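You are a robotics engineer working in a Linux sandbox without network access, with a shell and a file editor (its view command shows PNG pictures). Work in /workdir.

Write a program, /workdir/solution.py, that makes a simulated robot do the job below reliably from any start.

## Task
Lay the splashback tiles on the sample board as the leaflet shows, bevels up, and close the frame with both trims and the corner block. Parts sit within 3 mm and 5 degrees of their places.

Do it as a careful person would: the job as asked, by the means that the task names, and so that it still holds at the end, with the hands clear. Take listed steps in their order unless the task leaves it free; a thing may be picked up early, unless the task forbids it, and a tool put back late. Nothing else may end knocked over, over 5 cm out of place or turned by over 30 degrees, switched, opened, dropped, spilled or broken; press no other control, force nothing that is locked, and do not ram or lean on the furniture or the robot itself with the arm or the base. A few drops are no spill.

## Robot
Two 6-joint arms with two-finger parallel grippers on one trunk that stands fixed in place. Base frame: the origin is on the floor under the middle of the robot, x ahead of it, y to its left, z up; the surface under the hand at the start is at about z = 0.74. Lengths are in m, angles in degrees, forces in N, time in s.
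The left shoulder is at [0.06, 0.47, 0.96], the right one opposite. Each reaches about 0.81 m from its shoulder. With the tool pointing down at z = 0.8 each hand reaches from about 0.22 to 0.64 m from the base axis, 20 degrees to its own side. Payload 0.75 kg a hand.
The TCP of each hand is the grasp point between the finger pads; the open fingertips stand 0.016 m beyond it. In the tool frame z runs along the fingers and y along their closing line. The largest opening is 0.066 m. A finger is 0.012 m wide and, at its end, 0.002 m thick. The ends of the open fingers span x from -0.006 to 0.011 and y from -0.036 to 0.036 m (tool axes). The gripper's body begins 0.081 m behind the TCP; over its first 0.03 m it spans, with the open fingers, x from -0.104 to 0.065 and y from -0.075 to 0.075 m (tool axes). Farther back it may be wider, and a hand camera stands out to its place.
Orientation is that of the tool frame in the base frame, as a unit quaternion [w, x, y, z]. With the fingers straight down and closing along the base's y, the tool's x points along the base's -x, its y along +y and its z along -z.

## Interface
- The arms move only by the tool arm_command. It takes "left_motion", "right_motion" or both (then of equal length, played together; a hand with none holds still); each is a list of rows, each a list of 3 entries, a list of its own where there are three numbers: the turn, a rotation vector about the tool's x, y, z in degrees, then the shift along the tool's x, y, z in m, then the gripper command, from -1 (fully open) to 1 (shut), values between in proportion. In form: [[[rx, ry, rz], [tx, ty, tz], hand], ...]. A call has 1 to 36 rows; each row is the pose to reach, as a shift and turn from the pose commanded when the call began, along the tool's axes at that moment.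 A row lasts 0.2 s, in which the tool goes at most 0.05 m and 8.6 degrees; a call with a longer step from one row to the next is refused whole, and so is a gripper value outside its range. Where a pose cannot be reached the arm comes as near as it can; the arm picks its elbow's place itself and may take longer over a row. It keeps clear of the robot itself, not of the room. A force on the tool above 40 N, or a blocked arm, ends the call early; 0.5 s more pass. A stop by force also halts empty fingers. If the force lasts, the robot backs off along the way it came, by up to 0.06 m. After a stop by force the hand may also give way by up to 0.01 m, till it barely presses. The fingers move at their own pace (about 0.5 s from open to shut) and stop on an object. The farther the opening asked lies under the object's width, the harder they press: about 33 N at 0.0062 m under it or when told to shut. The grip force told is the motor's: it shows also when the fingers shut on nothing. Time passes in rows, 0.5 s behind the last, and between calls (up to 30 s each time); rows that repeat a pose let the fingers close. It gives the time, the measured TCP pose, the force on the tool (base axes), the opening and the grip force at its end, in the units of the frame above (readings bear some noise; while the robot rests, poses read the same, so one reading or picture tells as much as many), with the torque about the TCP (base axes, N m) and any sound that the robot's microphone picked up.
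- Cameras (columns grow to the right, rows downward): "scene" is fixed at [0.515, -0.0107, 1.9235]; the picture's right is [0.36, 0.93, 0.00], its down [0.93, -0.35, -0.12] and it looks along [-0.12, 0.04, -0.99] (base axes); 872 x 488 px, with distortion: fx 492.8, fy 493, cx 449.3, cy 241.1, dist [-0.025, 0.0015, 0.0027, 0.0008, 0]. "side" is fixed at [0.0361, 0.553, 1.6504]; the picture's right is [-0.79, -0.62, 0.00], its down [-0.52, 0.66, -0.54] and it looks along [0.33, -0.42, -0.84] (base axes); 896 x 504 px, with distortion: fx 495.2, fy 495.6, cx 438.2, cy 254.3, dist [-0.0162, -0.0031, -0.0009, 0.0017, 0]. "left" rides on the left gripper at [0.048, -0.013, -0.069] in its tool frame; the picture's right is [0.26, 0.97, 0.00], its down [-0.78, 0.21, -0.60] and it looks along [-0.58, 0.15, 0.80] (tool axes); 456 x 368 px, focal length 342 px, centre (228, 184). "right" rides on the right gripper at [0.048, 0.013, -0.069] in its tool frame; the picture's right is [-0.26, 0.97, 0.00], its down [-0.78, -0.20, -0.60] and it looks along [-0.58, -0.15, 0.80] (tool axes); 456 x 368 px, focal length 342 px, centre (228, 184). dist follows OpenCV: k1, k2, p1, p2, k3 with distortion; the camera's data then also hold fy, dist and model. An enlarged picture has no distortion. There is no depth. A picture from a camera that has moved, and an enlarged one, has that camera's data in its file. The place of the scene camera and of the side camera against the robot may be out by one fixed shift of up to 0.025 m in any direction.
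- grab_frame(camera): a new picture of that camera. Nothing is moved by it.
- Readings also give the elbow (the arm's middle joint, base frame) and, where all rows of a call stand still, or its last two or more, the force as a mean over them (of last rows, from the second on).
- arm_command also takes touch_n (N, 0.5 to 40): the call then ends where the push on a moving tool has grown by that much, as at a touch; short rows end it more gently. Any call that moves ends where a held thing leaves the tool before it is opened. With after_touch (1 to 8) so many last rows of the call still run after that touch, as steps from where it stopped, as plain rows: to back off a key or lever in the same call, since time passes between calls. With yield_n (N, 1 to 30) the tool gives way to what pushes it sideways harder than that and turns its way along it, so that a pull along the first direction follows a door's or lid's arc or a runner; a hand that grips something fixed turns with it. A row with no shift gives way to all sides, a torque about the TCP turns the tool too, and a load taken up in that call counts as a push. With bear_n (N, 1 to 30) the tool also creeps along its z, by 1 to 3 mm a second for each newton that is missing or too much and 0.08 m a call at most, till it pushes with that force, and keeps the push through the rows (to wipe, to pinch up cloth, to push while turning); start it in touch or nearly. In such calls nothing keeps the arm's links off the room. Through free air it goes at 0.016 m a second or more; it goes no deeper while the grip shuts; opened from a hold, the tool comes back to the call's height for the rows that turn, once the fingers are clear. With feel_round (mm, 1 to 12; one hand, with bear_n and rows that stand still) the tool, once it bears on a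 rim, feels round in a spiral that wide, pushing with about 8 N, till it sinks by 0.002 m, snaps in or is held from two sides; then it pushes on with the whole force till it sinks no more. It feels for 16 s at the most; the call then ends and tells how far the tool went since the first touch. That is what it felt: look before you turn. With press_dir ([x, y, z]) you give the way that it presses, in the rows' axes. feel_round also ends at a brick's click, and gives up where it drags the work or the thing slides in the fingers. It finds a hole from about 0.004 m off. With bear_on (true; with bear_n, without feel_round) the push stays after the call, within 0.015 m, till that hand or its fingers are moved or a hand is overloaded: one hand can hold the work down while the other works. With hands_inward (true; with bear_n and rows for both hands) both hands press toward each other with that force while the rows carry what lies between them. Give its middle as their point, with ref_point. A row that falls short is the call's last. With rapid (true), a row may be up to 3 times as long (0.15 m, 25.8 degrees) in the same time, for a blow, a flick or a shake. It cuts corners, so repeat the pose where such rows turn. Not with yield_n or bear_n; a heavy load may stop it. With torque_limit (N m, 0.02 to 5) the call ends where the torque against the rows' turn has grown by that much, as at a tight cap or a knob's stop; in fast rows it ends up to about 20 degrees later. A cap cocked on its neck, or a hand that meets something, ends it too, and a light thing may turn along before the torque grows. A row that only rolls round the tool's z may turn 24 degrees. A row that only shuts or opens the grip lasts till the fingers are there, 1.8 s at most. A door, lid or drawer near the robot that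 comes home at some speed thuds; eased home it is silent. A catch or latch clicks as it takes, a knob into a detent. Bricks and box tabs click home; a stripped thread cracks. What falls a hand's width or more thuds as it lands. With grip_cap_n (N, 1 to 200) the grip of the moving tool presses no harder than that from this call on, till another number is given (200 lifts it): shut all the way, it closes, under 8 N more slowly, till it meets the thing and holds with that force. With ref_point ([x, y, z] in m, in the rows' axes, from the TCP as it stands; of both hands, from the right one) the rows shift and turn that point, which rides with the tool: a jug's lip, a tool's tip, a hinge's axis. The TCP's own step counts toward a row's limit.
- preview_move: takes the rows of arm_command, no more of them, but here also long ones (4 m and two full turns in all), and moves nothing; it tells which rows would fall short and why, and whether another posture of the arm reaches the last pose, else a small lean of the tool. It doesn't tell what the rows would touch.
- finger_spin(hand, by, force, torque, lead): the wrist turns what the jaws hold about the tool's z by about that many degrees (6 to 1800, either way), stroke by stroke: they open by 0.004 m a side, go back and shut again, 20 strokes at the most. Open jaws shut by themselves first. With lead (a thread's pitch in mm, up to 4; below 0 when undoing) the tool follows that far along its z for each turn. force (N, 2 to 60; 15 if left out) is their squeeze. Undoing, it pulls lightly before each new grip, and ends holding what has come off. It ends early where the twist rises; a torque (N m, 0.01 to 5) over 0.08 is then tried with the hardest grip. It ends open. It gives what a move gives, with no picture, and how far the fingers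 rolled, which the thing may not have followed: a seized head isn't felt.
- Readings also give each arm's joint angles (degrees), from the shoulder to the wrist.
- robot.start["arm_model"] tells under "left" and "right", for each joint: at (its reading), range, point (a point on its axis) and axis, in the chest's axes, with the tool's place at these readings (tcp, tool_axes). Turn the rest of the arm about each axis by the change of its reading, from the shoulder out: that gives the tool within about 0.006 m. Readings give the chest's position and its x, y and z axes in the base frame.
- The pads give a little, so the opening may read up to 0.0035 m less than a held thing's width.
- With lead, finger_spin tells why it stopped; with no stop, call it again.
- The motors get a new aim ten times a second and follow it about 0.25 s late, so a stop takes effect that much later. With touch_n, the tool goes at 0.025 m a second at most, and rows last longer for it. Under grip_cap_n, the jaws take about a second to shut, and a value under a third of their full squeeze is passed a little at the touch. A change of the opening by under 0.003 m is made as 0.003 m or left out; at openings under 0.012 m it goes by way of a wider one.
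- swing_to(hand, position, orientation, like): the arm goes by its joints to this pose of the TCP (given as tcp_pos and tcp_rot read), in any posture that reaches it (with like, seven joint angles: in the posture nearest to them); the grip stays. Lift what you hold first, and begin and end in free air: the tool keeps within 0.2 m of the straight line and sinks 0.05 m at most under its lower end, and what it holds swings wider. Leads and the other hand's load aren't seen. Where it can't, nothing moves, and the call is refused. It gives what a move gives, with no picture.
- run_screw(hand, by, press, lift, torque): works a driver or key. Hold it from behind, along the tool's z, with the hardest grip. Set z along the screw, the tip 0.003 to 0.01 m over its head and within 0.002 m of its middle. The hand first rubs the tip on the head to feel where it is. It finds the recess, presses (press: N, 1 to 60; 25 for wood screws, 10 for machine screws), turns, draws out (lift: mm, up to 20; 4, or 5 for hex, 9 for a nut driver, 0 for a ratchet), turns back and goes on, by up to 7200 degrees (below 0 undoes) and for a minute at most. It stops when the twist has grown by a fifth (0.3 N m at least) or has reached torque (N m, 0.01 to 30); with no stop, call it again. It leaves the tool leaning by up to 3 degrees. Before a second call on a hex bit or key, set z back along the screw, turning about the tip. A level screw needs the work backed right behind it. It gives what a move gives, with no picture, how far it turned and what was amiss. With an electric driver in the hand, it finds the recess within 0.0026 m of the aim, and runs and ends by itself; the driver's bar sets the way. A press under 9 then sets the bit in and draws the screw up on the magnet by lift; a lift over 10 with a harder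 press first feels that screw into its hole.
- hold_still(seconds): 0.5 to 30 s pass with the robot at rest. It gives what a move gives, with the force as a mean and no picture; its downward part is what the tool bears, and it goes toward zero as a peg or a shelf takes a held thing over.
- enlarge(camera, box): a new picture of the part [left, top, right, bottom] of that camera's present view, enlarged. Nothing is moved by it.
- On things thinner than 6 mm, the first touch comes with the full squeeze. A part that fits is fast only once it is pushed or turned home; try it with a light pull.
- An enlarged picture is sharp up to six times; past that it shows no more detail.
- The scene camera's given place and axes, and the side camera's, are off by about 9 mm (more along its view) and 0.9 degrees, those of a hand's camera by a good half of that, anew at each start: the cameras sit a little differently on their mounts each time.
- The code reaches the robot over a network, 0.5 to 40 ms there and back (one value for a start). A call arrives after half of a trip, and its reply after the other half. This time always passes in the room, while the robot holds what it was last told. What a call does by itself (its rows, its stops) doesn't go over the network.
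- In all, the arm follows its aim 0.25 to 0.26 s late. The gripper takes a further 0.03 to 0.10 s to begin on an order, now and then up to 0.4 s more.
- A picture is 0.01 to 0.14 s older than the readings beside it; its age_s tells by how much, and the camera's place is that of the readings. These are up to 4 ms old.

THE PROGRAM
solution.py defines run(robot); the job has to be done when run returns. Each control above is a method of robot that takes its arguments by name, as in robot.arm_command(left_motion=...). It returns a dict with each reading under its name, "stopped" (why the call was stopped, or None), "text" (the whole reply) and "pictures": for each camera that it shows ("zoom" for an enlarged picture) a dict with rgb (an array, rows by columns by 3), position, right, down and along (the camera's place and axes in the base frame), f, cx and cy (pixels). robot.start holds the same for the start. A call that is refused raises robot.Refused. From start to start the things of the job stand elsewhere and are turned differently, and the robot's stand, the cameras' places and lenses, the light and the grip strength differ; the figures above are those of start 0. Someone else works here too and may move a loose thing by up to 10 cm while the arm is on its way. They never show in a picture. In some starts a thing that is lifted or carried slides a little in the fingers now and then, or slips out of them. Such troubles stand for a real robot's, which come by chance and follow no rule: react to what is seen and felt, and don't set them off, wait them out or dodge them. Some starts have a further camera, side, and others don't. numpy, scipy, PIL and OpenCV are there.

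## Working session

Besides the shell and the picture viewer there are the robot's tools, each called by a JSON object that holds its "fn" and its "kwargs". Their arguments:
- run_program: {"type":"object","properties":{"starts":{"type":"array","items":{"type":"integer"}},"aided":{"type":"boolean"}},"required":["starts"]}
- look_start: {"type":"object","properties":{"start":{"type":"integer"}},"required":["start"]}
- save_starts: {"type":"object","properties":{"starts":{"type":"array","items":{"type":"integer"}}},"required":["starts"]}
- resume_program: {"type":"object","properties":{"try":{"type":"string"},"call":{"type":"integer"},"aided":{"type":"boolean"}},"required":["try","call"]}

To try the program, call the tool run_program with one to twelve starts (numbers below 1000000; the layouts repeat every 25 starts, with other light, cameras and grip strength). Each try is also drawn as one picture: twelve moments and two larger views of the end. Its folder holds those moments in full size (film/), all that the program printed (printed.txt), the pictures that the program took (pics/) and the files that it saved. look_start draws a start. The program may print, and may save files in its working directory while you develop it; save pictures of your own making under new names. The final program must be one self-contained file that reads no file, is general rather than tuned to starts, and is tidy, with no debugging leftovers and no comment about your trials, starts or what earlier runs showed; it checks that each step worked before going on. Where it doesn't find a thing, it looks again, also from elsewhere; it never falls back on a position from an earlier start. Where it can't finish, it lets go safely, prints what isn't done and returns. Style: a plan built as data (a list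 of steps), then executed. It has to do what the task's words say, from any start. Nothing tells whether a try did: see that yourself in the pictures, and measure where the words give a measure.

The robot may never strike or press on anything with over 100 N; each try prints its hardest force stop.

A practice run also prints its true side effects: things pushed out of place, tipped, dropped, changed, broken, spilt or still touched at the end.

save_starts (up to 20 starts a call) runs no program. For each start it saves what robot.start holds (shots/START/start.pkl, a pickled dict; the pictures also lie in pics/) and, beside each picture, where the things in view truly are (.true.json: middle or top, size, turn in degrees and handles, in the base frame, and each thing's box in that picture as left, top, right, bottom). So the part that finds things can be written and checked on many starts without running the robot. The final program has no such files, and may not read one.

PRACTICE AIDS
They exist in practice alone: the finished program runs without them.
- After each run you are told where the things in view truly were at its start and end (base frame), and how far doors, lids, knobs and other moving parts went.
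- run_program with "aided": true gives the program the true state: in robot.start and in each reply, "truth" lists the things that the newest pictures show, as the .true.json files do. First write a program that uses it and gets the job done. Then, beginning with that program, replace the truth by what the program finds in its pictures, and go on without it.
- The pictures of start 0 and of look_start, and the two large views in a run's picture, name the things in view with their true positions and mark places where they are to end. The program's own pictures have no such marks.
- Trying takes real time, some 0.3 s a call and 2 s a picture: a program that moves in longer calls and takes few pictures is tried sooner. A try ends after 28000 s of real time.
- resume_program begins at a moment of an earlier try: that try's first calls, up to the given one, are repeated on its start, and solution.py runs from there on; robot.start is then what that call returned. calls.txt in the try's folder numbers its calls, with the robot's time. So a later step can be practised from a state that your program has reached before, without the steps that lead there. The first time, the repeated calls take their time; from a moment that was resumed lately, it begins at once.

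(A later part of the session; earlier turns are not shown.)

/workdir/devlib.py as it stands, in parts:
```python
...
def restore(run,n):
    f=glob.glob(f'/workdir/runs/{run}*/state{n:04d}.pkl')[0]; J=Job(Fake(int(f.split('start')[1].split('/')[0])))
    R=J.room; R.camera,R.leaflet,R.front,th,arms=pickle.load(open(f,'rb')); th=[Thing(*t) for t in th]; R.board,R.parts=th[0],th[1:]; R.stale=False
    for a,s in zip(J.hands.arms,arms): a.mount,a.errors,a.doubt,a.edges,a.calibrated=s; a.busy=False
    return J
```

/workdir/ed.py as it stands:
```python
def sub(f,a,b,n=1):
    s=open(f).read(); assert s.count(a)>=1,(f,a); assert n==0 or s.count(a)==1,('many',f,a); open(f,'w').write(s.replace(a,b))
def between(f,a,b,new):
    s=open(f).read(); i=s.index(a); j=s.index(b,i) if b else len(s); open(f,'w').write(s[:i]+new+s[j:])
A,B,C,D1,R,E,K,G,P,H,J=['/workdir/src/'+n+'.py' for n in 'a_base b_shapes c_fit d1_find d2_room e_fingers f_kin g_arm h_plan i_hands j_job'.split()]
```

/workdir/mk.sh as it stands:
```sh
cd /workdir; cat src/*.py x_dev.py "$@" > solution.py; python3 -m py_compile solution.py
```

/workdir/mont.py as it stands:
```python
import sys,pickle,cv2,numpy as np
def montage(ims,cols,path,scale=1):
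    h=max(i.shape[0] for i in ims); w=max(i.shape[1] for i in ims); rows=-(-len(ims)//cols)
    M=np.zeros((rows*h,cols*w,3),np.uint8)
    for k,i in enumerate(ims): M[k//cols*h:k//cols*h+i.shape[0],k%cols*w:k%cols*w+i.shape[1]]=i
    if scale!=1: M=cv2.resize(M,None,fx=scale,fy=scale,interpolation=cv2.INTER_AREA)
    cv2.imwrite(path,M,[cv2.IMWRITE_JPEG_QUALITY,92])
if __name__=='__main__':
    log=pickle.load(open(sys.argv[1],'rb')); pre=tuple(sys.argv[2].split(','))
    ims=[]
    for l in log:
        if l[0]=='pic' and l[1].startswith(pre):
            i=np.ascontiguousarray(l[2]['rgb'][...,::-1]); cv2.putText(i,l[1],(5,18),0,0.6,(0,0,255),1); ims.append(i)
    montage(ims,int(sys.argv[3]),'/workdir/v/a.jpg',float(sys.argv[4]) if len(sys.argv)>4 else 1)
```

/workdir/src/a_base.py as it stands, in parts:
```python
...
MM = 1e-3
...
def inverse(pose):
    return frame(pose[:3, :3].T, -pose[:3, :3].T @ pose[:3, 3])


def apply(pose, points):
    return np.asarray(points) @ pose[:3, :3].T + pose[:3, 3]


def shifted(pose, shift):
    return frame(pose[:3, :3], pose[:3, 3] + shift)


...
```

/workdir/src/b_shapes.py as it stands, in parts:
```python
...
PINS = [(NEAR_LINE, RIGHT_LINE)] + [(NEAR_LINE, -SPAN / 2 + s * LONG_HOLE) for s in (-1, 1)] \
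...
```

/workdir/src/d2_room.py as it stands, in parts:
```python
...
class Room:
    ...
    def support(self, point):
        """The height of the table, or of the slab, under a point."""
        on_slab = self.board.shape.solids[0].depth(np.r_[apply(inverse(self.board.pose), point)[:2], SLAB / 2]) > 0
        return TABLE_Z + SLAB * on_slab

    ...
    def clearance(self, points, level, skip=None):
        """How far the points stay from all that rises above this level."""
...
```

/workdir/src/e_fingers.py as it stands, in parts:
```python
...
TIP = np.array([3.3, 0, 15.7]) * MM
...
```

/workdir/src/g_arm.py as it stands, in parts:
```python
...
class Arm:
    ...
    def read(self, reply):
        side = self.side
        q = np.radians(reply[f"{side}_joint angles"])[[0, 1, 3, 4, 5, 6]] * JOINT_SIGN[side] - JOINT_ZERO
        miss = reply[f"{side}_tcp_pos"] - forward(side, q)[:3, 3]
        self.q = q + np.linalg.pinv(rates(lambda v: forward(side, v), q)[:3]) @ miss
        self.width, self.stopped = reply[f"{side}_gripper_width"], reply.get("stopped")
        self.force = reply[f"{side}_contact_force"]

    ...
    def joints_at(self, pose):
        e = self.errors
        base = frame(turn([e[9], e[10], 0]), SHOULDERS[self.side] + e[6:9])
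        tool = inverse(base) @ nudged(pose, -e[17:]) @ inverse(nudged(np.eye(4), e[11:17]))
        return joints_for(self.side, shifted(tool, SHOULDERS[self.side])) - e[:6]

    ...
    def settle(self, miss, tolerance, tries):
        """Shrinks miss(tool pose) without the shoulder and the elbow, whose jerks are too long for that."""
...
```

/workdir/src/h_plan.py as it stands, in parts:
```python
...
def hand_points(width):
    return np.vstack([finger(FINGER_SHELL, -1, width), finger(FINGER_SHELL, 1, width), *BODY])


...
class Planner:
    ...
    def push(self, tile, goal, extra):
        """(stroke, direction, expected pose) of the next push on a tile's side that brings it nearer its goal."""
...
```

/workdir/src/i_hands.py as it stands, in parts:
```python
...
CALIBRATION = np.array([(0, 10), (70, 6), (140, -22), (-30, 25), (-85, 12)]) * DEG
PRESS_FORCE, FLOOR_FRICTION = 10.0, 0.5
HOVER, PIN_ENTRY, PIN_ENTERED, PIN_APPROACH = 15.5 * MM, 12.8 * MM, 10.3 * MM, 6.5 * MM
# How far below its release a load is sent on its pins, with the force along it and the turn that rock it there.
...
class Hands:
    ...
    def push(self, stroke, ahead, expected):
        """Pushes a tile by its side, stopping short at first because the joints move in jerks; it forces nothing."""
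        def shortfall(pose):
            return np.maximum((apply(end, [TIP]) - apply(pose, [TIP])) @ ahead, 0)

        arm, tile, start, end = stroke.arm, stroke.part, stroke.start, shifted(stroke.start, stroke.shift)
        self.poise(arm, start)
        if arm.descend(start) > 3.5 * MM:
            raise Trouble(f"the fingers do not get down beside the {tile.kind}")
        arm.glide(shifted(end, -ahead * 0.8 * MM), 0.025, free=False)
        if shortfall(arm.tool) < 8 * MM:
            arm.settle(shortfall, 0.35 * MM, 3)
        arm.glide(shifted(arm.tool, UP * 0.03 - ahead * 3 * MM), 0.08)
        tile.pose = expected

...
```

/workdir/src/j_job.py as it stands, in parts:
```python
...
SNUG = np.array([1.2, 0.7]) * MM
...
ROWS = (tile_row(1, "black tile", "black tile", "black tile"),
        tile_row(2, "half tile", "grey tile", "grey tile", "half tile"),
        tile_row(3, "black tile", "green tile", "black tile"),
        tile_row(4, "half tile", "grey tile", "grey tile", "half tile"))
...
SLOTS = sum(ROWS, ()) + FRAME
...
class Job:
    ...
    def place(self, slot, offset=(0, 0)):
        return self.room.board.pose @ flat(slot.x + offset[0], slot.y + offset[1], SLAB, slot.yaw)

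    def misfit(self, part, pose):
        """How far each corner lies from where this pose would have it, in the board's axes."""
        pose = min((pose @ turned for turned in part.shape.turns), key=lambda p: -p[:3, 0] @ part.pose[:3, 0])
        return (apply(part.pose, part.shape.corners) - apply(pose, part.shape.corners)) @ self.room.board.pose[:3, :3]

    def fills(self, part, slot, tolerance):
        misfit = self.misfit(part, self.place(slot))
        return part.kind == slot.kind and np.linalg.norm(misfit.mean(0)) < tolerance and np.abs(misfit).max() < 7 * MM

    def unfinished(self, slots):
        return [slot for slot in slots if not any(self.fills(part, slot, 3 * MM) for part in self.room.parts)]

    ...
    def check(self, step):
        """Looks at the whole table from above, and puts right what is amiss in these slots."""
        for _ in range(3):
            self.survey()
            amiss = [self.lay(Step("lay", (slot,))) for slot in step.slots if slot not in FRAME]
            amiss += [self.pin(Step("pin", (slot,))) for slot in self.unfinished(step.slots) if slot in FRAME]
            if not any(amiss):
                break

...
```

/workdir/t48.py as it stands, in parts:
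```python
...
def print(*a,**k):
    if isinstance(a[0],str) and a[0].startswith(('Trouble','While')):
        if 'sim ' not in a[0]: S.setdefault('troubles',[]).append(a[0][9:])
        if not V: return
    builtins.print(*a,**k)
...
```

```bash
cd /workdir && cat devlib.py | head -40; sed -n 70,161p src/b_shapes.py; grep -n "def clearance" -A22 src/d2_room.py
```

```text
import glob,pickle,json,os
for _f in sorted(glob.glob('/workdir/src/*.py')): exec(compile(open(_f).read(),_f,'exec'))
np.set_printoptions(precision=2,suppress=True,linewidth=170)
from mont import montage
def overlay(view,camera,things,reach=3,scale=1):
    im=np.ascontiguousarray(view.rgb[...,::-1]).astype(np.uint8)
    im[view.clear==0]=im[view.clear==0]//2+np.uint8([60,0,60])
    im=cv2.resize(im,None,fx=scale,fy=scale,interpolation=cv2.INTER_CUBIC)
    e=find_edges(view,camera,things,reach)
    if len(e.owner)==0: return im
    poses=np.array([t.pose for t in things]); P=np.einsum('nij,nj->ni',poses[e.owner,:3,:3],e.local)+poses[e.owner,:3,3]
    px=view.project(camera,P); miss=((px-e.pixel)*e.normal).sum(1)
    for p,m,w in zip(px,miss,e.weight):
        c=(0,255,0) if (w>0.15 and abs(m)<1.2) else (0,0,255)
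        cv2.circle(im,tuple(np.int32(np.round(((p+0.5)*scale-0.5)*16)).tolist()),14,c,-1,cv2.LINE_AA,4)
    return im
def truth(s):
    th={}
    for f in glob.glob(f'/workdir/shots/{s%25}/pics/*.true.json'):
        for t in json.load(open(f))['things']: th[(t['name'],tuple(t['centre']))]=t
    return list(th.values())
class Fake:
    class Refused(Exception): pass
    def __init__(s,n): s.start=pickle.load(open(f'/workdir/shots/{n%25}/start.pkl','rb'))
def restore(run,n):
    f=glob.glob(f'/workdir/runs/{run}*/state{n:04d}.pkl')[0]; J=Job(Fake(int(f.split('start')[1].split('/')[0])))
    R=J.room; R.camera,R.leaflet,R.front,th,arms=pickle.load(open(f,'rb')); th=[Thing(*t) for t in th]; R.board,R.parts=th[0],th[1:]; R.stale=False
    for a,s in zip(J.hands.arms,arms): a.mount,a.errors,a.doubt,a.edges,a.calibrated=s; a.busy=False
    return J
        return [flat(0, 0, 0, yaw) for yaw in np.arange(0, 6.2, self.period)]

    @property
    def corners(self):
        return np.c_[self.solids[0].corners, np.zeros(4)]

    @cached_property
    def sole(self):
        """Points all over its underside, closer together than a pin is wide."""
        xs, ys = (np.linspace(-side / 2, side / 2, int(side / (4 * MM)) + 2) for side in self.size[:2])
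        return np.array(list(itertools.product(xs, ys, [4 * MM])))


def tile_shape(length, tint):
    size = (length, TILE_WIDTH, TILE_HEIGHT)
    return Shape([Prism(rectangle(0, 0, *size[:2]), 0, TILE_HEIGHT, tint, BEVEL)], size)


def trim_shape(length, width, tint, holes):
    solids = [Prism(rectangle(0, 0, length, width), 0, TRIM_HEIGHT, tint)]
    solids += [Prism(circle(x, 0, HOLE_RADIUS), TRIM_HEIGHT, TRIM_HEIGHT + 0.05 * MM, "hole")
               for x in holes]
    return Shape(solids, (length, width, TRIM_HEIGHT), holes)


def toppled_shape(shape):
    """A part on its side: a trim with its holes across it, the block with its hole along it."""
    length, width, height = shape.size
    size = (height, width, length) if length == width else (length, height, width)
    return Shape([Prism(rectangle(0, 0, *size[:2]), 0, size[2], shape.solids[0].tint)], size)


def board_shape():
    """Origin: on the table under the inner corner of the two fixed trims; x away, y left."""
    w, top = TRIM_WIDTH, SLAB + 13.1 * MM

    def box(near, far, right, left):
        return np.array([(near, right), (far, right), (far, left), (near, left)]) * MM

    solids = [Prism(box(-216.9, 15.9, -315.5, 15.9), 0, SLAB, "blue"),
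              Prism(box(0.2, 15.8, -313.4, 15.8), SLAB, top, "oak"),
              Prism(box(-214.6, -0.8, 0.2, 15.8), SLAB, top, "oak")]
    solids += [Prism(circle(x, y, PIN_RADIUS), SLAB, SLAB + PIN_HEIGHT, "brass", PIN_TIP)
               for x, y in PINS]
    solids += [Prism(circle(x, y, SCREW_RADIUS), top, top + 0.5 * MM, "neutral") for x, y in SCREWS]
    return Shape(solids, (DEPTH + 2 * w, SPAN + 2 * w, top))


def leaflet_shape():
    """The sheet on its stand, as a wedge: x away, y up, z to the right."""
    side = [(0, 0), (STAND_DEPTH, 0), SHEET_HEIGHT * SHEET_UP[::2]]
    return Shape([Prism(side, -SHEET_WIDTH / 2, SHEET_WIDTH / 2, "neutral")], (STAND_DEPTH, SHEET_HEIGHT, SHEET_WIDTH))


TILE_LENGTH, TILE_WIDTH, TILE_HEIGHT = 98.6 * MM, 49.15 * MM, 9.5 * MM
BEVEL = (6 * MM, 2.3 * MM)
TRIM_WIDTH, TRIM_HEIGHT, HOLE_RADIUS = 16 * MM, 13.4 * MM, 3.7 * MM
DEPTH, SPAN, SLAB = 199 * MM, 297.8 * MM, 11.6 * MM
PIN_RADIUS, PIN_HEIGHT, PIN_TIP = 2.9 * MM, 12 * MM, (1.3 * MM, 1.5 * MM)
LONG_HOLE, SHORT_HOLE = 110 * MM, 70 * MM
SCREW_RADIUS = 4 * MM
NEAR_LINE, RIGHT_LINE = -DEPTH - TRIM_WIDTH / 2, -SPAN - TRIM_WIDTH / 2
PINS = [(NEAR_LINE, RIGHT_LINE)] + [(NEAR_LINE, -SPAN / 2 + s * LONG_HOLE) for s in (-1, 1)] \
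    + [(-DEPTH / 2 + s * SHORT_HOLE, RIGHT_LINE) for s in (-1, 1)]
SHEET_WIDTH, SHEET_HEIGHT, SHEET_LEAN, STAND_DEPTH = 0.42, 0.302, 30 * DEG, 0.195
SHEET_UP = np.array([np.sin(SHEET_LEAN), 0, np.cos(SHEET_LEAN)])
SCREWS = np.array([(8, 8), (8, -148.9), (8, -297.8), (-199, 8)]) * MM
SHAPES = {"black tile": tile_shape(TILE_LENGTH, "neutral"),
          "grey tile": tile_shape(TILE_LENGTH, "neutral"),
          "green tile": tile_shape(TILE_LENGTH, "green"),
          "half tile": tile_shape(TILE_WIDTH, "neutral"),
          "long trim": trim_shape(296.5 * MM, TRIM_WIDTH, "oak", (-LONG_HOLE, LONG_HOLE)),
          "short trim": trim_shape(197.4 * MM, TRIM_WIDTH, "oak", (-SHORT_HOLE, SHORT_HOLE)),
          "corner block": trim_shape(15.5 * MM, 15.5 * MM, "brass", (0.0,)),
          "board": board_shape(),
          "leaflet": leaflet_shape()}
TOPPLED = {kind: toppled_shape(shape) for kind, shape in SHAPES.items() if shape.holes}


@dataclass(eq=False)
class Thing:
    kind: str
    pose: np.ndarray
    toppled: bool = False

    @property
    def shape(self):
        return (TOPPLED if self.toppled else SHAPES)[self.kind]

    @property
    def place(self):
        return self.pose[:3, 3]
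188:    def clearance(self, points, level, skip=None):
189-        """How far the points stay from all that rises above this level."""
190-        gap = self.headroom(points) if points[:, 2].min() > level - 1.5 * MM else -np.inf
191-        points = points[points[:, 2] < level + 50 * MM]
192-        middle = points.mean(0)
193-        radius = np.linalg.norm(points - middle, axis=1).max() + 15 * MM
194-        for thing in self.things:
195-            origin = (middle - thing.place) @ thing.pose[:3, :3]
196-            for solid in thing.shape.solids if thing is not skip else ():
197-                if thing.place[2] + solid.top > level + 2 * MM \
198-                        and np.linalg.norm(origin - solid.middle) < radius + solid.radius:
199-                    gap = min(gap, -solid.depth((points - thing.place) @ thing.pose[:3, :3]).max())
200-        return gap
201-
202-    def examine(self, views, camera, kind, start):
203-        """The part of this kind that lies about here, if the pictures bear it out; it rests on lower things."""
204-        shape = SHAPES[kind]
205-        views = [v for v in views if v.shows(v.project(camera, apply(start, shape.corners))).any()]
206-        others = [t for t in self.things if np.linalg.norm(t.place - start[:3, 3]) < 0.25 or t is self.board]
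207-        below = [t for t in others if t.place[2] < start[2, 3] - 2 * MM or t is self.board]
208-        postures = [(start, False)] + [(start @ turned, True) for turned in shape.turns[:len(shape.turns) // 2]
209-                                       if kind in TOPPLED]
210-        results = []
```

```bash
cd /workdir && cat > t53.py <<'EOF'
from devlib import *
J=restore('033_start120',724); R=J.room
slot=ROWS[3][3]; goal=J.place(slot,SNUG)
tile=min(R.parts,key=lambda p:np.linalg.norm(p.place-goal[:3,3]))
B=inverse(R.board.pose)
for k in range(3):
    st,ahead,end=J.planner.push(tile,goal,0)
    print(st.arm.side,st.cost,'tip',apply(B@st.start,TIP)/MM,'axes',(B@st.start)[:3,:3].T,'shift',st.shift/MM)
    for pose in (st.start,shifted(st.start,st.shift)):
        print(' gap',R.clearance(apply(pose,hand_points(0.)),R.support(tile.place),tile)/MM)
    st.arm.troubles+= [st.arm.joints_at(st.start)]
print(np.array(PINS)/MM, apply(B,tile.place)/MM)
EOF
python3 t53.py
```

```text
right 2.1462800328144462 tip [-184.22 -307.06   15.78] axes [[-0.99 -0.02  0.11]
 [ 0.03  0.91  0.41]
 [-0.11  0.41 -0.91]] shift [-0.82  8.67  0.  ]
 gap 3.3338854541090366
 gap 3.1229024629054747
right 2.2656496529920567 tip [-156.22 -306.99   15.78] axes [[-0.99 -0.02  0.11]
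 [ 0.03  0.91  0.41]
 [-0.11  0.41 -0.91]] shift [-0.82  8.67  0.  ]
 gap 4.668575930884877
 gap 2.908690594995031
right 2.3588461538680874 tip [-184.22 -307.3    16.24] axes [[ 0.98  0.04 -0.21]
 [-0.05 -0.93 -0.37]
 [-0.21  0.37 -0.91]] shift [-0.82  8.67  0.  ]
 gap 3.5522048890413993
 gap 3.6912533010056703
[[-207.  -305.8]
 [-207.  -258.9]
 [-207.   -38.9]
 [-169.5 -305.8]
 [ -29.5 -305.8]] [-171.84 -276.63   11.6 ]
```

```bash
cd /workdir && cat > t54.py <<'EOF'
import glob, re, sys
n=0
for f in sorted(glob.glob('runs/0*/trace.txt')):
    if int(f.split('/')[1][:3])<int(sys.argv[1]): continue
    L=[l for l in open(f).read().split('\n') if 'TEXT' not in l]
    for i,l in enumerate(L):
        if ' PUSH ' in l or ' BEAR_ON ' in l:
            m=[x for x in L[i+1:i+6] if 'look#' in x]
            n+=1
            if m and ('refuted [' in m[0] or 'False' in m[0]): print(f.split('/')[1], re.sub(' +',' ',l)[:70],'|', re.sub(' +',' ',m[0]).split('tool moved')[0][-40:], m[0].split('refuted')[1])
print(n)
EOF
python3 t54.py 24 | tail -50; grep -n "def refutes" -B12 -A12 src/c_fit.py
```

```text
026_start102  373.6 280 BEAR_ON right at [ 588. -293.3 780.7] shift [ 4. -0. -0.] t | 2 look#94 True fits 1 share 0.66 of 231   ['short trim']
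026_start102  381.2 286 BEAR_ON right at [ 475.2 -293.7 780.7] shift [-0. 0. 0.] ti | 8 look#95 True fits 1 share 0.54 of 258   ['short trim']
026_start102  390.3 292 BEAR_ON right at [ 593. -293.3 780.7] shift [ 0. -0. -0.] t | 4 look#96 True fits 1 share 0.66 of 231   ['short trim']
030_start111  178.7 96 PUSH left black tile shift [15.3 3.8 0. ] tilt 25 cost 0.4 e | 8 look#35 True fits 1 share 0.87 of 470   ['corner block']
032_start115  145.6 74 PUSH left black tile shift [14.7 4.1 0. ] tilt 25 cost 0.4 e | 6 look#24 True fits 1 share 0.77 of 527   ['short trim']
032_start121  200.3 106 PUSH left black tile shift [39. -0.1 0. ] tilt 33 cost 0.5  | 8 look#29 True fits 1 share 0.77 of 514   ['corner block']
032_start121  533.2 308 PUSH left half tile shift [13.8 2.2 0. ] tilt 25 cost 0.2 e | 0 look#73 True fits 1 share 0.85 of 398   ['half tile']
033_start120  113.1 59 PUSH left black tile shift [19.8 0.7 0. ] tilt 25 cost 0.3 e | 1 look#23 True fits 1 share 0.61 of 189   ['black tile']
033_start144  120.8 64 PUSH left black tile shift [18.1 2.2 0. ] tilt 25 cost 0.3 e | 6 look#25 True fits 1 share 0.74 of 416   ['black tile']
1322
161-    stations: dict
162-    matched: dict
163-
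164-    def share(self, *things):
165-        """The part of the things' visible outlines that lies on edges of the picture."""
166-        return sum(self.matched[t].sum() for t in things) / max(sum(self.stations[t].sum() for t in things), 1)
167-
168-    def confirms(self, thing, least=10):
169-        stations, matched = self.stations[thing], self.matched[thing]
170-        return matched.sum() >= max(least, 0.5 * self.sighted[thing].sum()) and self.share(thing) > 0.6 \
171-            and (matched >= 0.5 * stations - 1).all()
172-
173:    def refutes(self, thing):
174-        return self.stations[thing].sum() >= 20 and self.share(thing) < 0.35
175-
176-
177-def fit(views, camera, covariance, things, doubts, reaches=(8, 4, 2), start=None, carried=False):
178-    """Adjusts the camera, and the things that have a doubt (in their own axes), to the views' edges.
179-
180-    If the last thing is carried along with the camera, its doubt is that of its place in the hand.
181-    """
182-    free = [thing for thing in things if thing in doubts]
183-    priors = [camera] + [thing.pose for thing in free]
184-    axes = [block_diag(t.pose[:3, :3], t.pose[:3, :3]) / doubts[t] for t in free]
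185-    information = block_diag(np.linalg.inv(covariance), *(a @ a.T for a in axes))
```

```bash
cd /workdir && python3 - <<'EOF'
from ed import *
sub(H,'''        if shortfall(arm.tool) < 8 * MM:
            arm.settle(shortfall, 0.35 * MM, 3)
''','''        for _ in range(3):
            if np.linalg.norm(arm.force) + TIP_STIFFNESS * shortfall(arm.tool) > PUSH_FORCE:
                arm.troubles.append(arm.aim)
                break
            arm.settle(shortfall, 0.35 * MM, 1)
''')
sub(H,'PRESS_FORCE, FLOOR_FRICTION = 10.0, 0.5\n','PRESS_FORCE, PUSH_FORCE, FLOOR_FRICTION, TIP_STIFFNESS = 10.0, 30.0, 0.5, 2.0 / MM\n')
EOF
cat t48.py; (time python3 t48.py v 482) 2>&1 | tail -40 | cut -c1-200
```

```text
from devlib import *
import sys,time
rng=np.random.default_rng(0)
V=len(sys.argv)>1 and sys.argv[1]=='v'
S={}
def note(k,v=1): S[k]=S.get(k,0)+v
def follow(self,path,opening=None,free=True):
    path=np.array(path); note('calls'); note('rows',len(path))
    over=np.maximum(JOINT_LOW-path,path-JOINT_HIGH).max(0)/DEG
    if over.max()>1.0: S.setdefault('over',[]).append((int(over.argmax()),round(over.max(),1)))
    if opening is not None: self.opening=opening; self.width=opening
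    if J.room.leaflet is not None and len(path):
        G=lambda q:min(J.room.headroom(apply(self.tool_at(q),J.hands.outline(self))),body_gap(self,q,J.hands.outline(self))); h=min(G(q) for q in path); S['head']=min(S.get('head',999),round(h*1e3))
        bx=min(np.max([0.185-p[:,0],p[:,1]+0.54,-0.73-p[:,1],p[:,2]-0.15],0).min() for p in (apply(inverse(J.room.board.pose)@self.tool_at(q),J.hands.outline(self)) for q in path)); S['box']=min(S.get('box',999),round(bx*1e3))
        if False:
            import traceback
            k=int(np.argmin([np.max([0.185-p[:,0],p[:,1]+0.54,-0.73-p[:,1],p[:,2]-0.15],0).min() for p in (apply(inverse(J.room.board.pose)@self.tool_at(q),J.hands.outline(self)) for q in path)]))
            p=apply(inverse(J.room.board.pose)@self.tool_at(path[k]),J.hands.outline(self)); i=np.max([0.185-p[:,0],p[:,1]+0.54,-0.73-p[:,1],p[:,2]-0.15],0).argmin()
            print('   !! box',round(bx*1e3),self.side,[f.name for f in traceback.extract_stack()[-6:-1]],k,len(path),p[i].round(3),i,round(G(path[k])*1e3))
        if h<2*MM and V:
            import traceback
            print('   !! head',round(h*1e3),self.side,[f.name for f in traceback.extract_stack()[-6:-1]],'load',self.load and self.load.kind,'from',self.tool[:3,3].round(3),'to',self.tool_at(path[-1])[:3,3].round(3),'ends',[round(1e3*G(q)) for q in (self.q,path[-1])])
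    self.q=np.clip(path[-1],JOINT_LOW-DEG,JOINT_HIGH+0.6*DEG); self.aim=self.q
Arm.follow=follow; Arm.settle=lambda *a,**k:None
def fingers(self,o): self.opening=o; self.width=o+9*MM if self.load is None and o<self.width else o; note('calls')
Arm.set_fingers=fingers
def swing(self,q): self.q=self.aim=q; note('calls')
Arm.swing=swing
def look(self,arm,part=None,guesses=(),rough=False):
    note('looks')
    if part:
        part.pose=guesses[0][0].copy()
        c=arm.tool@arm.mount; l=apply(inverse(c),part.place); px=342*l[:2]/l[2]
        if part is not arm.load and (abs(px[0])>170 or abs(px[1])>150): S.setdefault('offview',[]).append((part.kind,px.round().tolist()))
    return True
Hands.look=look; Room.refine=lambda *a:None; Hands.picture=lambda *a:None
fit_mount=lambda shots,m:(m,1.0)
import devlib; devlib.fit_mount=fit_mount
class NoFit:
    def refutes(s,p): return False
devlib.fit=lambda *a,**k:NoFit(); Hands.glance=lambda *a:(None,(None,None,None)); Arm.rock=lambda *a:None; Arm.nudge=lambda *a:None
def survey(self,points=None): self.stale=False; note('surveys' if points is None else 'views')
Room.survey=survey
_carry,_push,_bear,_put=Hands.carry,Hands.push,Hands.bear_on,Hands.put
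def tiltof(R): return round(np.degrees(np.arccos(min(1,-R[2,2]))))
def carry(self,plan):
    note('relay' if len(plan.spots)==1 and not plan.spots[0].drop else 'carry'); p0=plan.part.place.copy(); _carry(self,plan)
    if not plan.spots[0].drop: plan.part.pose=plan.part.pose@flat(*rng.normal(0,0.7*MM,2),0,rng.normal(0,0.5*DEG))
    S['maxcost']=max(S.get('maxcost',0),round(float(plan.cost),1))
    if V: print('  carry',plan.arm.side,plan.part.kind,(p0[:2]*1e3).round(),'->',(apply(inverse(J.room.board.pose),plan.part.place)[:2]*1e3).round(1),'cost %.1f'%plan.cost,'tilt',tiltof(plan.grip),'off',round(apply(plan.grip,TIP)[0]*1e3))
def push(self,stroke,ahead,expected):
    tile=stroke.part; note('push'); _push(self,stroke,ahead,expected); tile.pose=shifted(tile.pose@flat(*rng.normal(0,0.4*MM,2),0,rng.normal(0,0.4*DEG)),ahead*rng.normal(0,0.7*MM))
    for a,b in 6*list(itertools.permutations([t for t in J.room.things if t is J.room.board or np.linalg.norm(t.place-tile.place)<0.12],2)):
        if a is not J.room.board: a.pose=shifted(a.pose,overlap(a,b)/2)
    S['pushcost']=max(S.get('pushcost',0),round(float(stroke.cost),1))
    if V: print('    push',stroke.arm.side,(stroke.shift[:2]*1e3).round(1),'cost %.1f'%stroke.cost,'tilt',tiltof(stroke.start),'lean %.2f flat %.2f'%(stroke.start[:3,2]@ahead,stroke.start[:3,0]@ahead))
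def bear(self,stroke):
    r=_bear(self,stroke)
    if np.abs(stroke.shift[:2]).max()>0:
        note('drag'); p=min(J.room.parts,key=lambda t:t.shape.solids[0].depth(apply(inverse(t.pose),apply(stroke.start,TIP)))*-1)
        if V: print('  drag',p.kind,p.place[:2].round(3),stroke.shift.round(3),tiltof(stroke.start))
    return 0.0
Hands.carry,Hands.push,Hands.bear_on=carry,push,bear

def scatter(part,near,lo,hi,anywhere):
    R=J.room
    for _ in range(40):
        p=near+heading(rng.uniform(0,7))*rng.uniform(lo,hi); lv=R.support(p)
        pose=flat(p[0],p[1],lv,yaw_of(part.pose)+anywhere*rng.normal(0,0.6))
        c=apply(pose,part.shape.corners)
        if (anywhere or lv==TABLE_Z) and c[:,0].min()>R.front-0.01 and min(np.hypot(*(p-s)[:2]) for s in SHOULDERS.values())<0.735 and all(R.support(k)==lv for k in c) and J.planner.gap(part,pose)>(0.5*MM if anywhere else 6*MM):
            part.pose=pose; return True
    return False
_inspect=Hands.inspect
def inspect(self,arm,part,rot):
    if rng.random()<0.04:
        loose=[p for p in J.room.parts if J.aside(p)]
        p=part if rng.random()<0.5 or not loose else loose[rng.integers(len(loose))]
        if J.aside(p) and scatter(p,p.place,0.04,0.1,False):
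            note('moved')
            if V: print('   moved',p.kind,p.place[:2])
            if p is part: raise Trouble('sim moved')
    _inspect(self,arm,part,rot)
def put(self,arm,spots):
    if rng.random()<SLIP:
        part=arm.load; u=rng.random()
        if scatter(part,part.place*(1-u)+spots[0].pose[:3,3]*u,0,0.02,True):
            note('slips'); arm.load=None
            if V: print('   slip',part.kind,part.place[:2])
            raise Trouble('sim slip')
    _put(self,arm,spots)
Hands.inspect,Hands.put=inspect,put
import builtins
def print(*a,**k):
    if isinstance(a[0],str) and a[0].startswith(('Trouble','While')):
        if 'sim ' not in a[0]: S.setdefault('troubles',[]).append(a[0][9:])
        if not V: return
    builtins.print(*a,**k)
devlib.print=print
for seed in [int(a) for a in sys.argv[1+V:]]:
    s=seed%25; rng=np.random.default_rng(seed); SLIP=0.15*(rng.random()<0.4)
    S.clear(); J=Job(Fake(s)); leaf,th=pickle.load(open(f'v/room{s}.pkl','rb')); th=[Thing(*t) for t in th]
    if s==16: th[-1].pose=flat(0.4,-0.55,TABLE_Z)
    sh=np.r_[rng.uniform(-22,22,2),0]*MM; snap=np.r_[np.round((th[0].place[:2]-(0.0145,0.0))/0.05)*0.05+(0.0145,-0.0015),0]-th[0].place*(1,1,0)
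    for t in th: t.pose=shifted(t.pose,sh+snap)
    leaf=shifted(leaf,sh+snap)
    for a in J.hands.arms: a.errors[:6]=rng.normal(0,[0.8,0.4,0.4,1.8,1.8,1.8])*DEG; a.errors[6:9]=sh+np.r_[rng.normal(0,3,2),0]*MM
    R=J.room; R.leaflet,R.board,R.parts=leaf,th[0],th[1:]; R.clutter=[Prism(apply(R.board.pose@flat(0.265,-0.635,0,-8*DEG),np.c_[rectangle(0,0,0.09,0.135),np.zeros(4)])[:,:2],0,0.9,'neutral')]; R.front=min(apply(t.pose,t.shape.corners)[:,0].min() for t in th)
    t0=time.time(); ok=all(J.do(st) for st in PLAN); J.let_go()
    for k in ('surveys','rows','box','looks','views'): S.pop(k,0)
    print(seed,'OK' if ok and not J.unfinished(SLOTS) else 'FAIL','t %.0f'%(time.time()-t0),str(S).replace("'","")[:330],flush=True)
    if not ok: pickle.dump((R.camera,R.leaflet,R.front,[(t.kind,t.pose,t.toppled) for t in R.things],[(a.mount,a.errors,a.doubt,a.edges,a.calibrated) for a in J.hands.arms],R.clutter),open(f'v/fail{seed}.pkl','wb'))
    push right [15.3  3.3] cost 0.5 tilt 33 lean 0.47 flat 0.07
    push right [ 5.5 -0.2] cost 0.4 tilt 33 lean 0.52 flat 0.06
  carry left half tile [392.  16.] -> [-87.7 -29.2] cost 0.9 tilt 12 off 0
    push left [18.2  4.5] cost 0.3 tilt 25 lean 0.41 flat -0.03
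  carry left grey tile [546. 445.] -> [ -87.9 -102.6] cost 1.7 tilt 30 off 0
    push left [18.3  4.2] cost 0.3 tilt 25 lean 0.42 flat 0.01
  carry left grey tile [478. 461.] -> [-133.9 -198.8] cost 3.4 tilt 37 off 0
    push right [39.  -1.9] cost 0.4 tilt 33 lean 0.53 flat 0.03
    push right [28.3  3.8] cost 0.5 tilt 33 lean 0.39 flat 0.08
  carry right half tile [ 716. -353.] -> [ -76.1 -286.2] cost 1.3 tilt 30 off 0
    push right [ 2.7 18.2] cost 0.3 tilt 25 lean 0.37 flat 0.04
  drag black tile [0.65 0.49] [-0.03  0.    0.  ] 15
  carry left black tile [623. 493.] -> [-135.3  -52.4] cost 0.8 tilt 12 off 0
    push left [16.2  3.7] cost 0.2 tilt 25 lean 0.37 flat -0.02
  carry right green tile [ 371. -358.] -> [-158.1 -150. ] cost 2.9 tilt 43 off 0
    push left [27.1 -1.1] cost 0.2 tilt 25 lean 0.42 flat 0.00
    push left [15.8  2.9] cost 0.2 tilt 25 lean 0.42 flat 0.01
  drag black tile [0.64 0.35] [-0.03  0.    0.  ] 15
   moved black tile [0.63 0.44]
Trouble: sim moved.
  carry left black tile [627. 444.] -> [-167.7 -250.3] cost 3.7 tilt 37 off -13
    push right [36.7  0.2] cost 0.6 tilt 25 lean 0.41 flat 0.43
    push right [15.9  2.5] cost 0.2 tilt 25 lean 0.42 flat 0.00
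  carry left half tile [ 389. -103.] -> [-175.4  -41.2] cost 2.6 tilt 37 off 0
    push left [ 2.5 20.8] cost 0.3 tilt 25 lean 0.36 flat 0.05
  carry right half tile [ 435. -201.] -> [-175.3 -266.5] cost 0.7 tilt 12 off 0
    push left [  2.8 -14.1] cost 0.5 tilt 33 lean 0.53 flat 0.04
  carry left grey tile [548. 308.] -> [-185.  -101.9] cost 0.7 tilt 0 off 0
    push left [16.4  3.3] cost 0.2 tilt 25 lean 0.37 flat -0.04
  carry left grey tile [397. 317.] -> [-185.5 -200.5] cost 1.1 tilt 22 off 0
    push right [17.   2.8] cost 0.2 tilt 25 lean 0.42 flat -0.00
    push right [ 0.3 10. ] cost 1.7 tilt 25 lean 0.41 flat -0.44
  carry right corner block [ 340. -211.] -> [-207.  -305.8] cost 0.1 tilt 0 off 0
  carry right long trim [333.  64.] -> [-207.  -148.9] cost 2.3 tilt 30 off 0
  carry right short trim [ 595. -224.] -> [ -99.5 -305.8] cost 2.7 tilt 22 off 0
482 FAIL t 67 {calls: 452, head: 27, carry: 18, maxcost: 4.3, push: 24, pushcost: 1.7, drag: 2, moved: 1}

real	1m7.078s
user	1m6.772s
sys	0m0.071s
```

```bash
cd /workdir && python3 - <<'EOF'
s=open('t48.py').read()
if 'UNFIN' not in s:
    s+='''    if ok and J.unfinished(SLOTS):
        print('UNFIN',[(k,[ (J.misfit(p,J.place(sl)).mean(0)/MM).round(1) for p in R.parts if J.fills(p,sl,9*MM)]) for k,sl in enumerate(SLOTS)])
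        pickle.dump((R.camera,R.leaflet,R.front,[(t.kind,t.pose,t.toppled) for t in R.things],[(a.mount,a.errors,a.doubt,a.edges,a.calibrated) for a in J.hands.arms],R.clutter),open(f'v/fail{seed}.pkl','wb'))
'''
    open('t48.py','w').write(s)
EOF
python3 t48.py 482 | sed 's/array//g'
```

```text
482 FAIL t 67 {calls: 452, head: 27, carry: 18, maxcost: 4.3, push: 24, pushcost: 1.7, drag: 2, moved: 1}
UNFIN [(0, [([ 0.7,  0.5, -0. ])]), (1, [([ 1. ,  0.5, -0. ])]), (2, [([ 1.4,  1.1, -0. ])]), (3, [([ 0.8,  0.1, -0. ])]), (4, [([ 1.4,  0.5, -0. ])]), (5, [([ 1.6,  1.1, -0. ])]), (6, [([ 1.6,  1.4, -0. ])]), (7, [([ 0.3,  0.8, -0. ])]), (8, [([ 1.7,  0.7, -0. ])]), (9, [([ 1.9,  0.1, -0. ])]), (10, [([ 0.3,  0.8, -0. ])]), (11, [([ 0.4,  0.7, -0. ])]), (12, [([ 0.7,  1.8, -0. ])]), (13, [([ 1.9,  2.5, -0. ])]), (14, [([ 0.,  0., -0.])]), (15, [([-0., -0., -0.])]), (16, [([-0.,  0., -0.])])]
```

```bash
cd /workdir && bash mk.sh && python3 -c "import ast;ast.parse(open('solution.py').read())"
```

```text
(no output)
```

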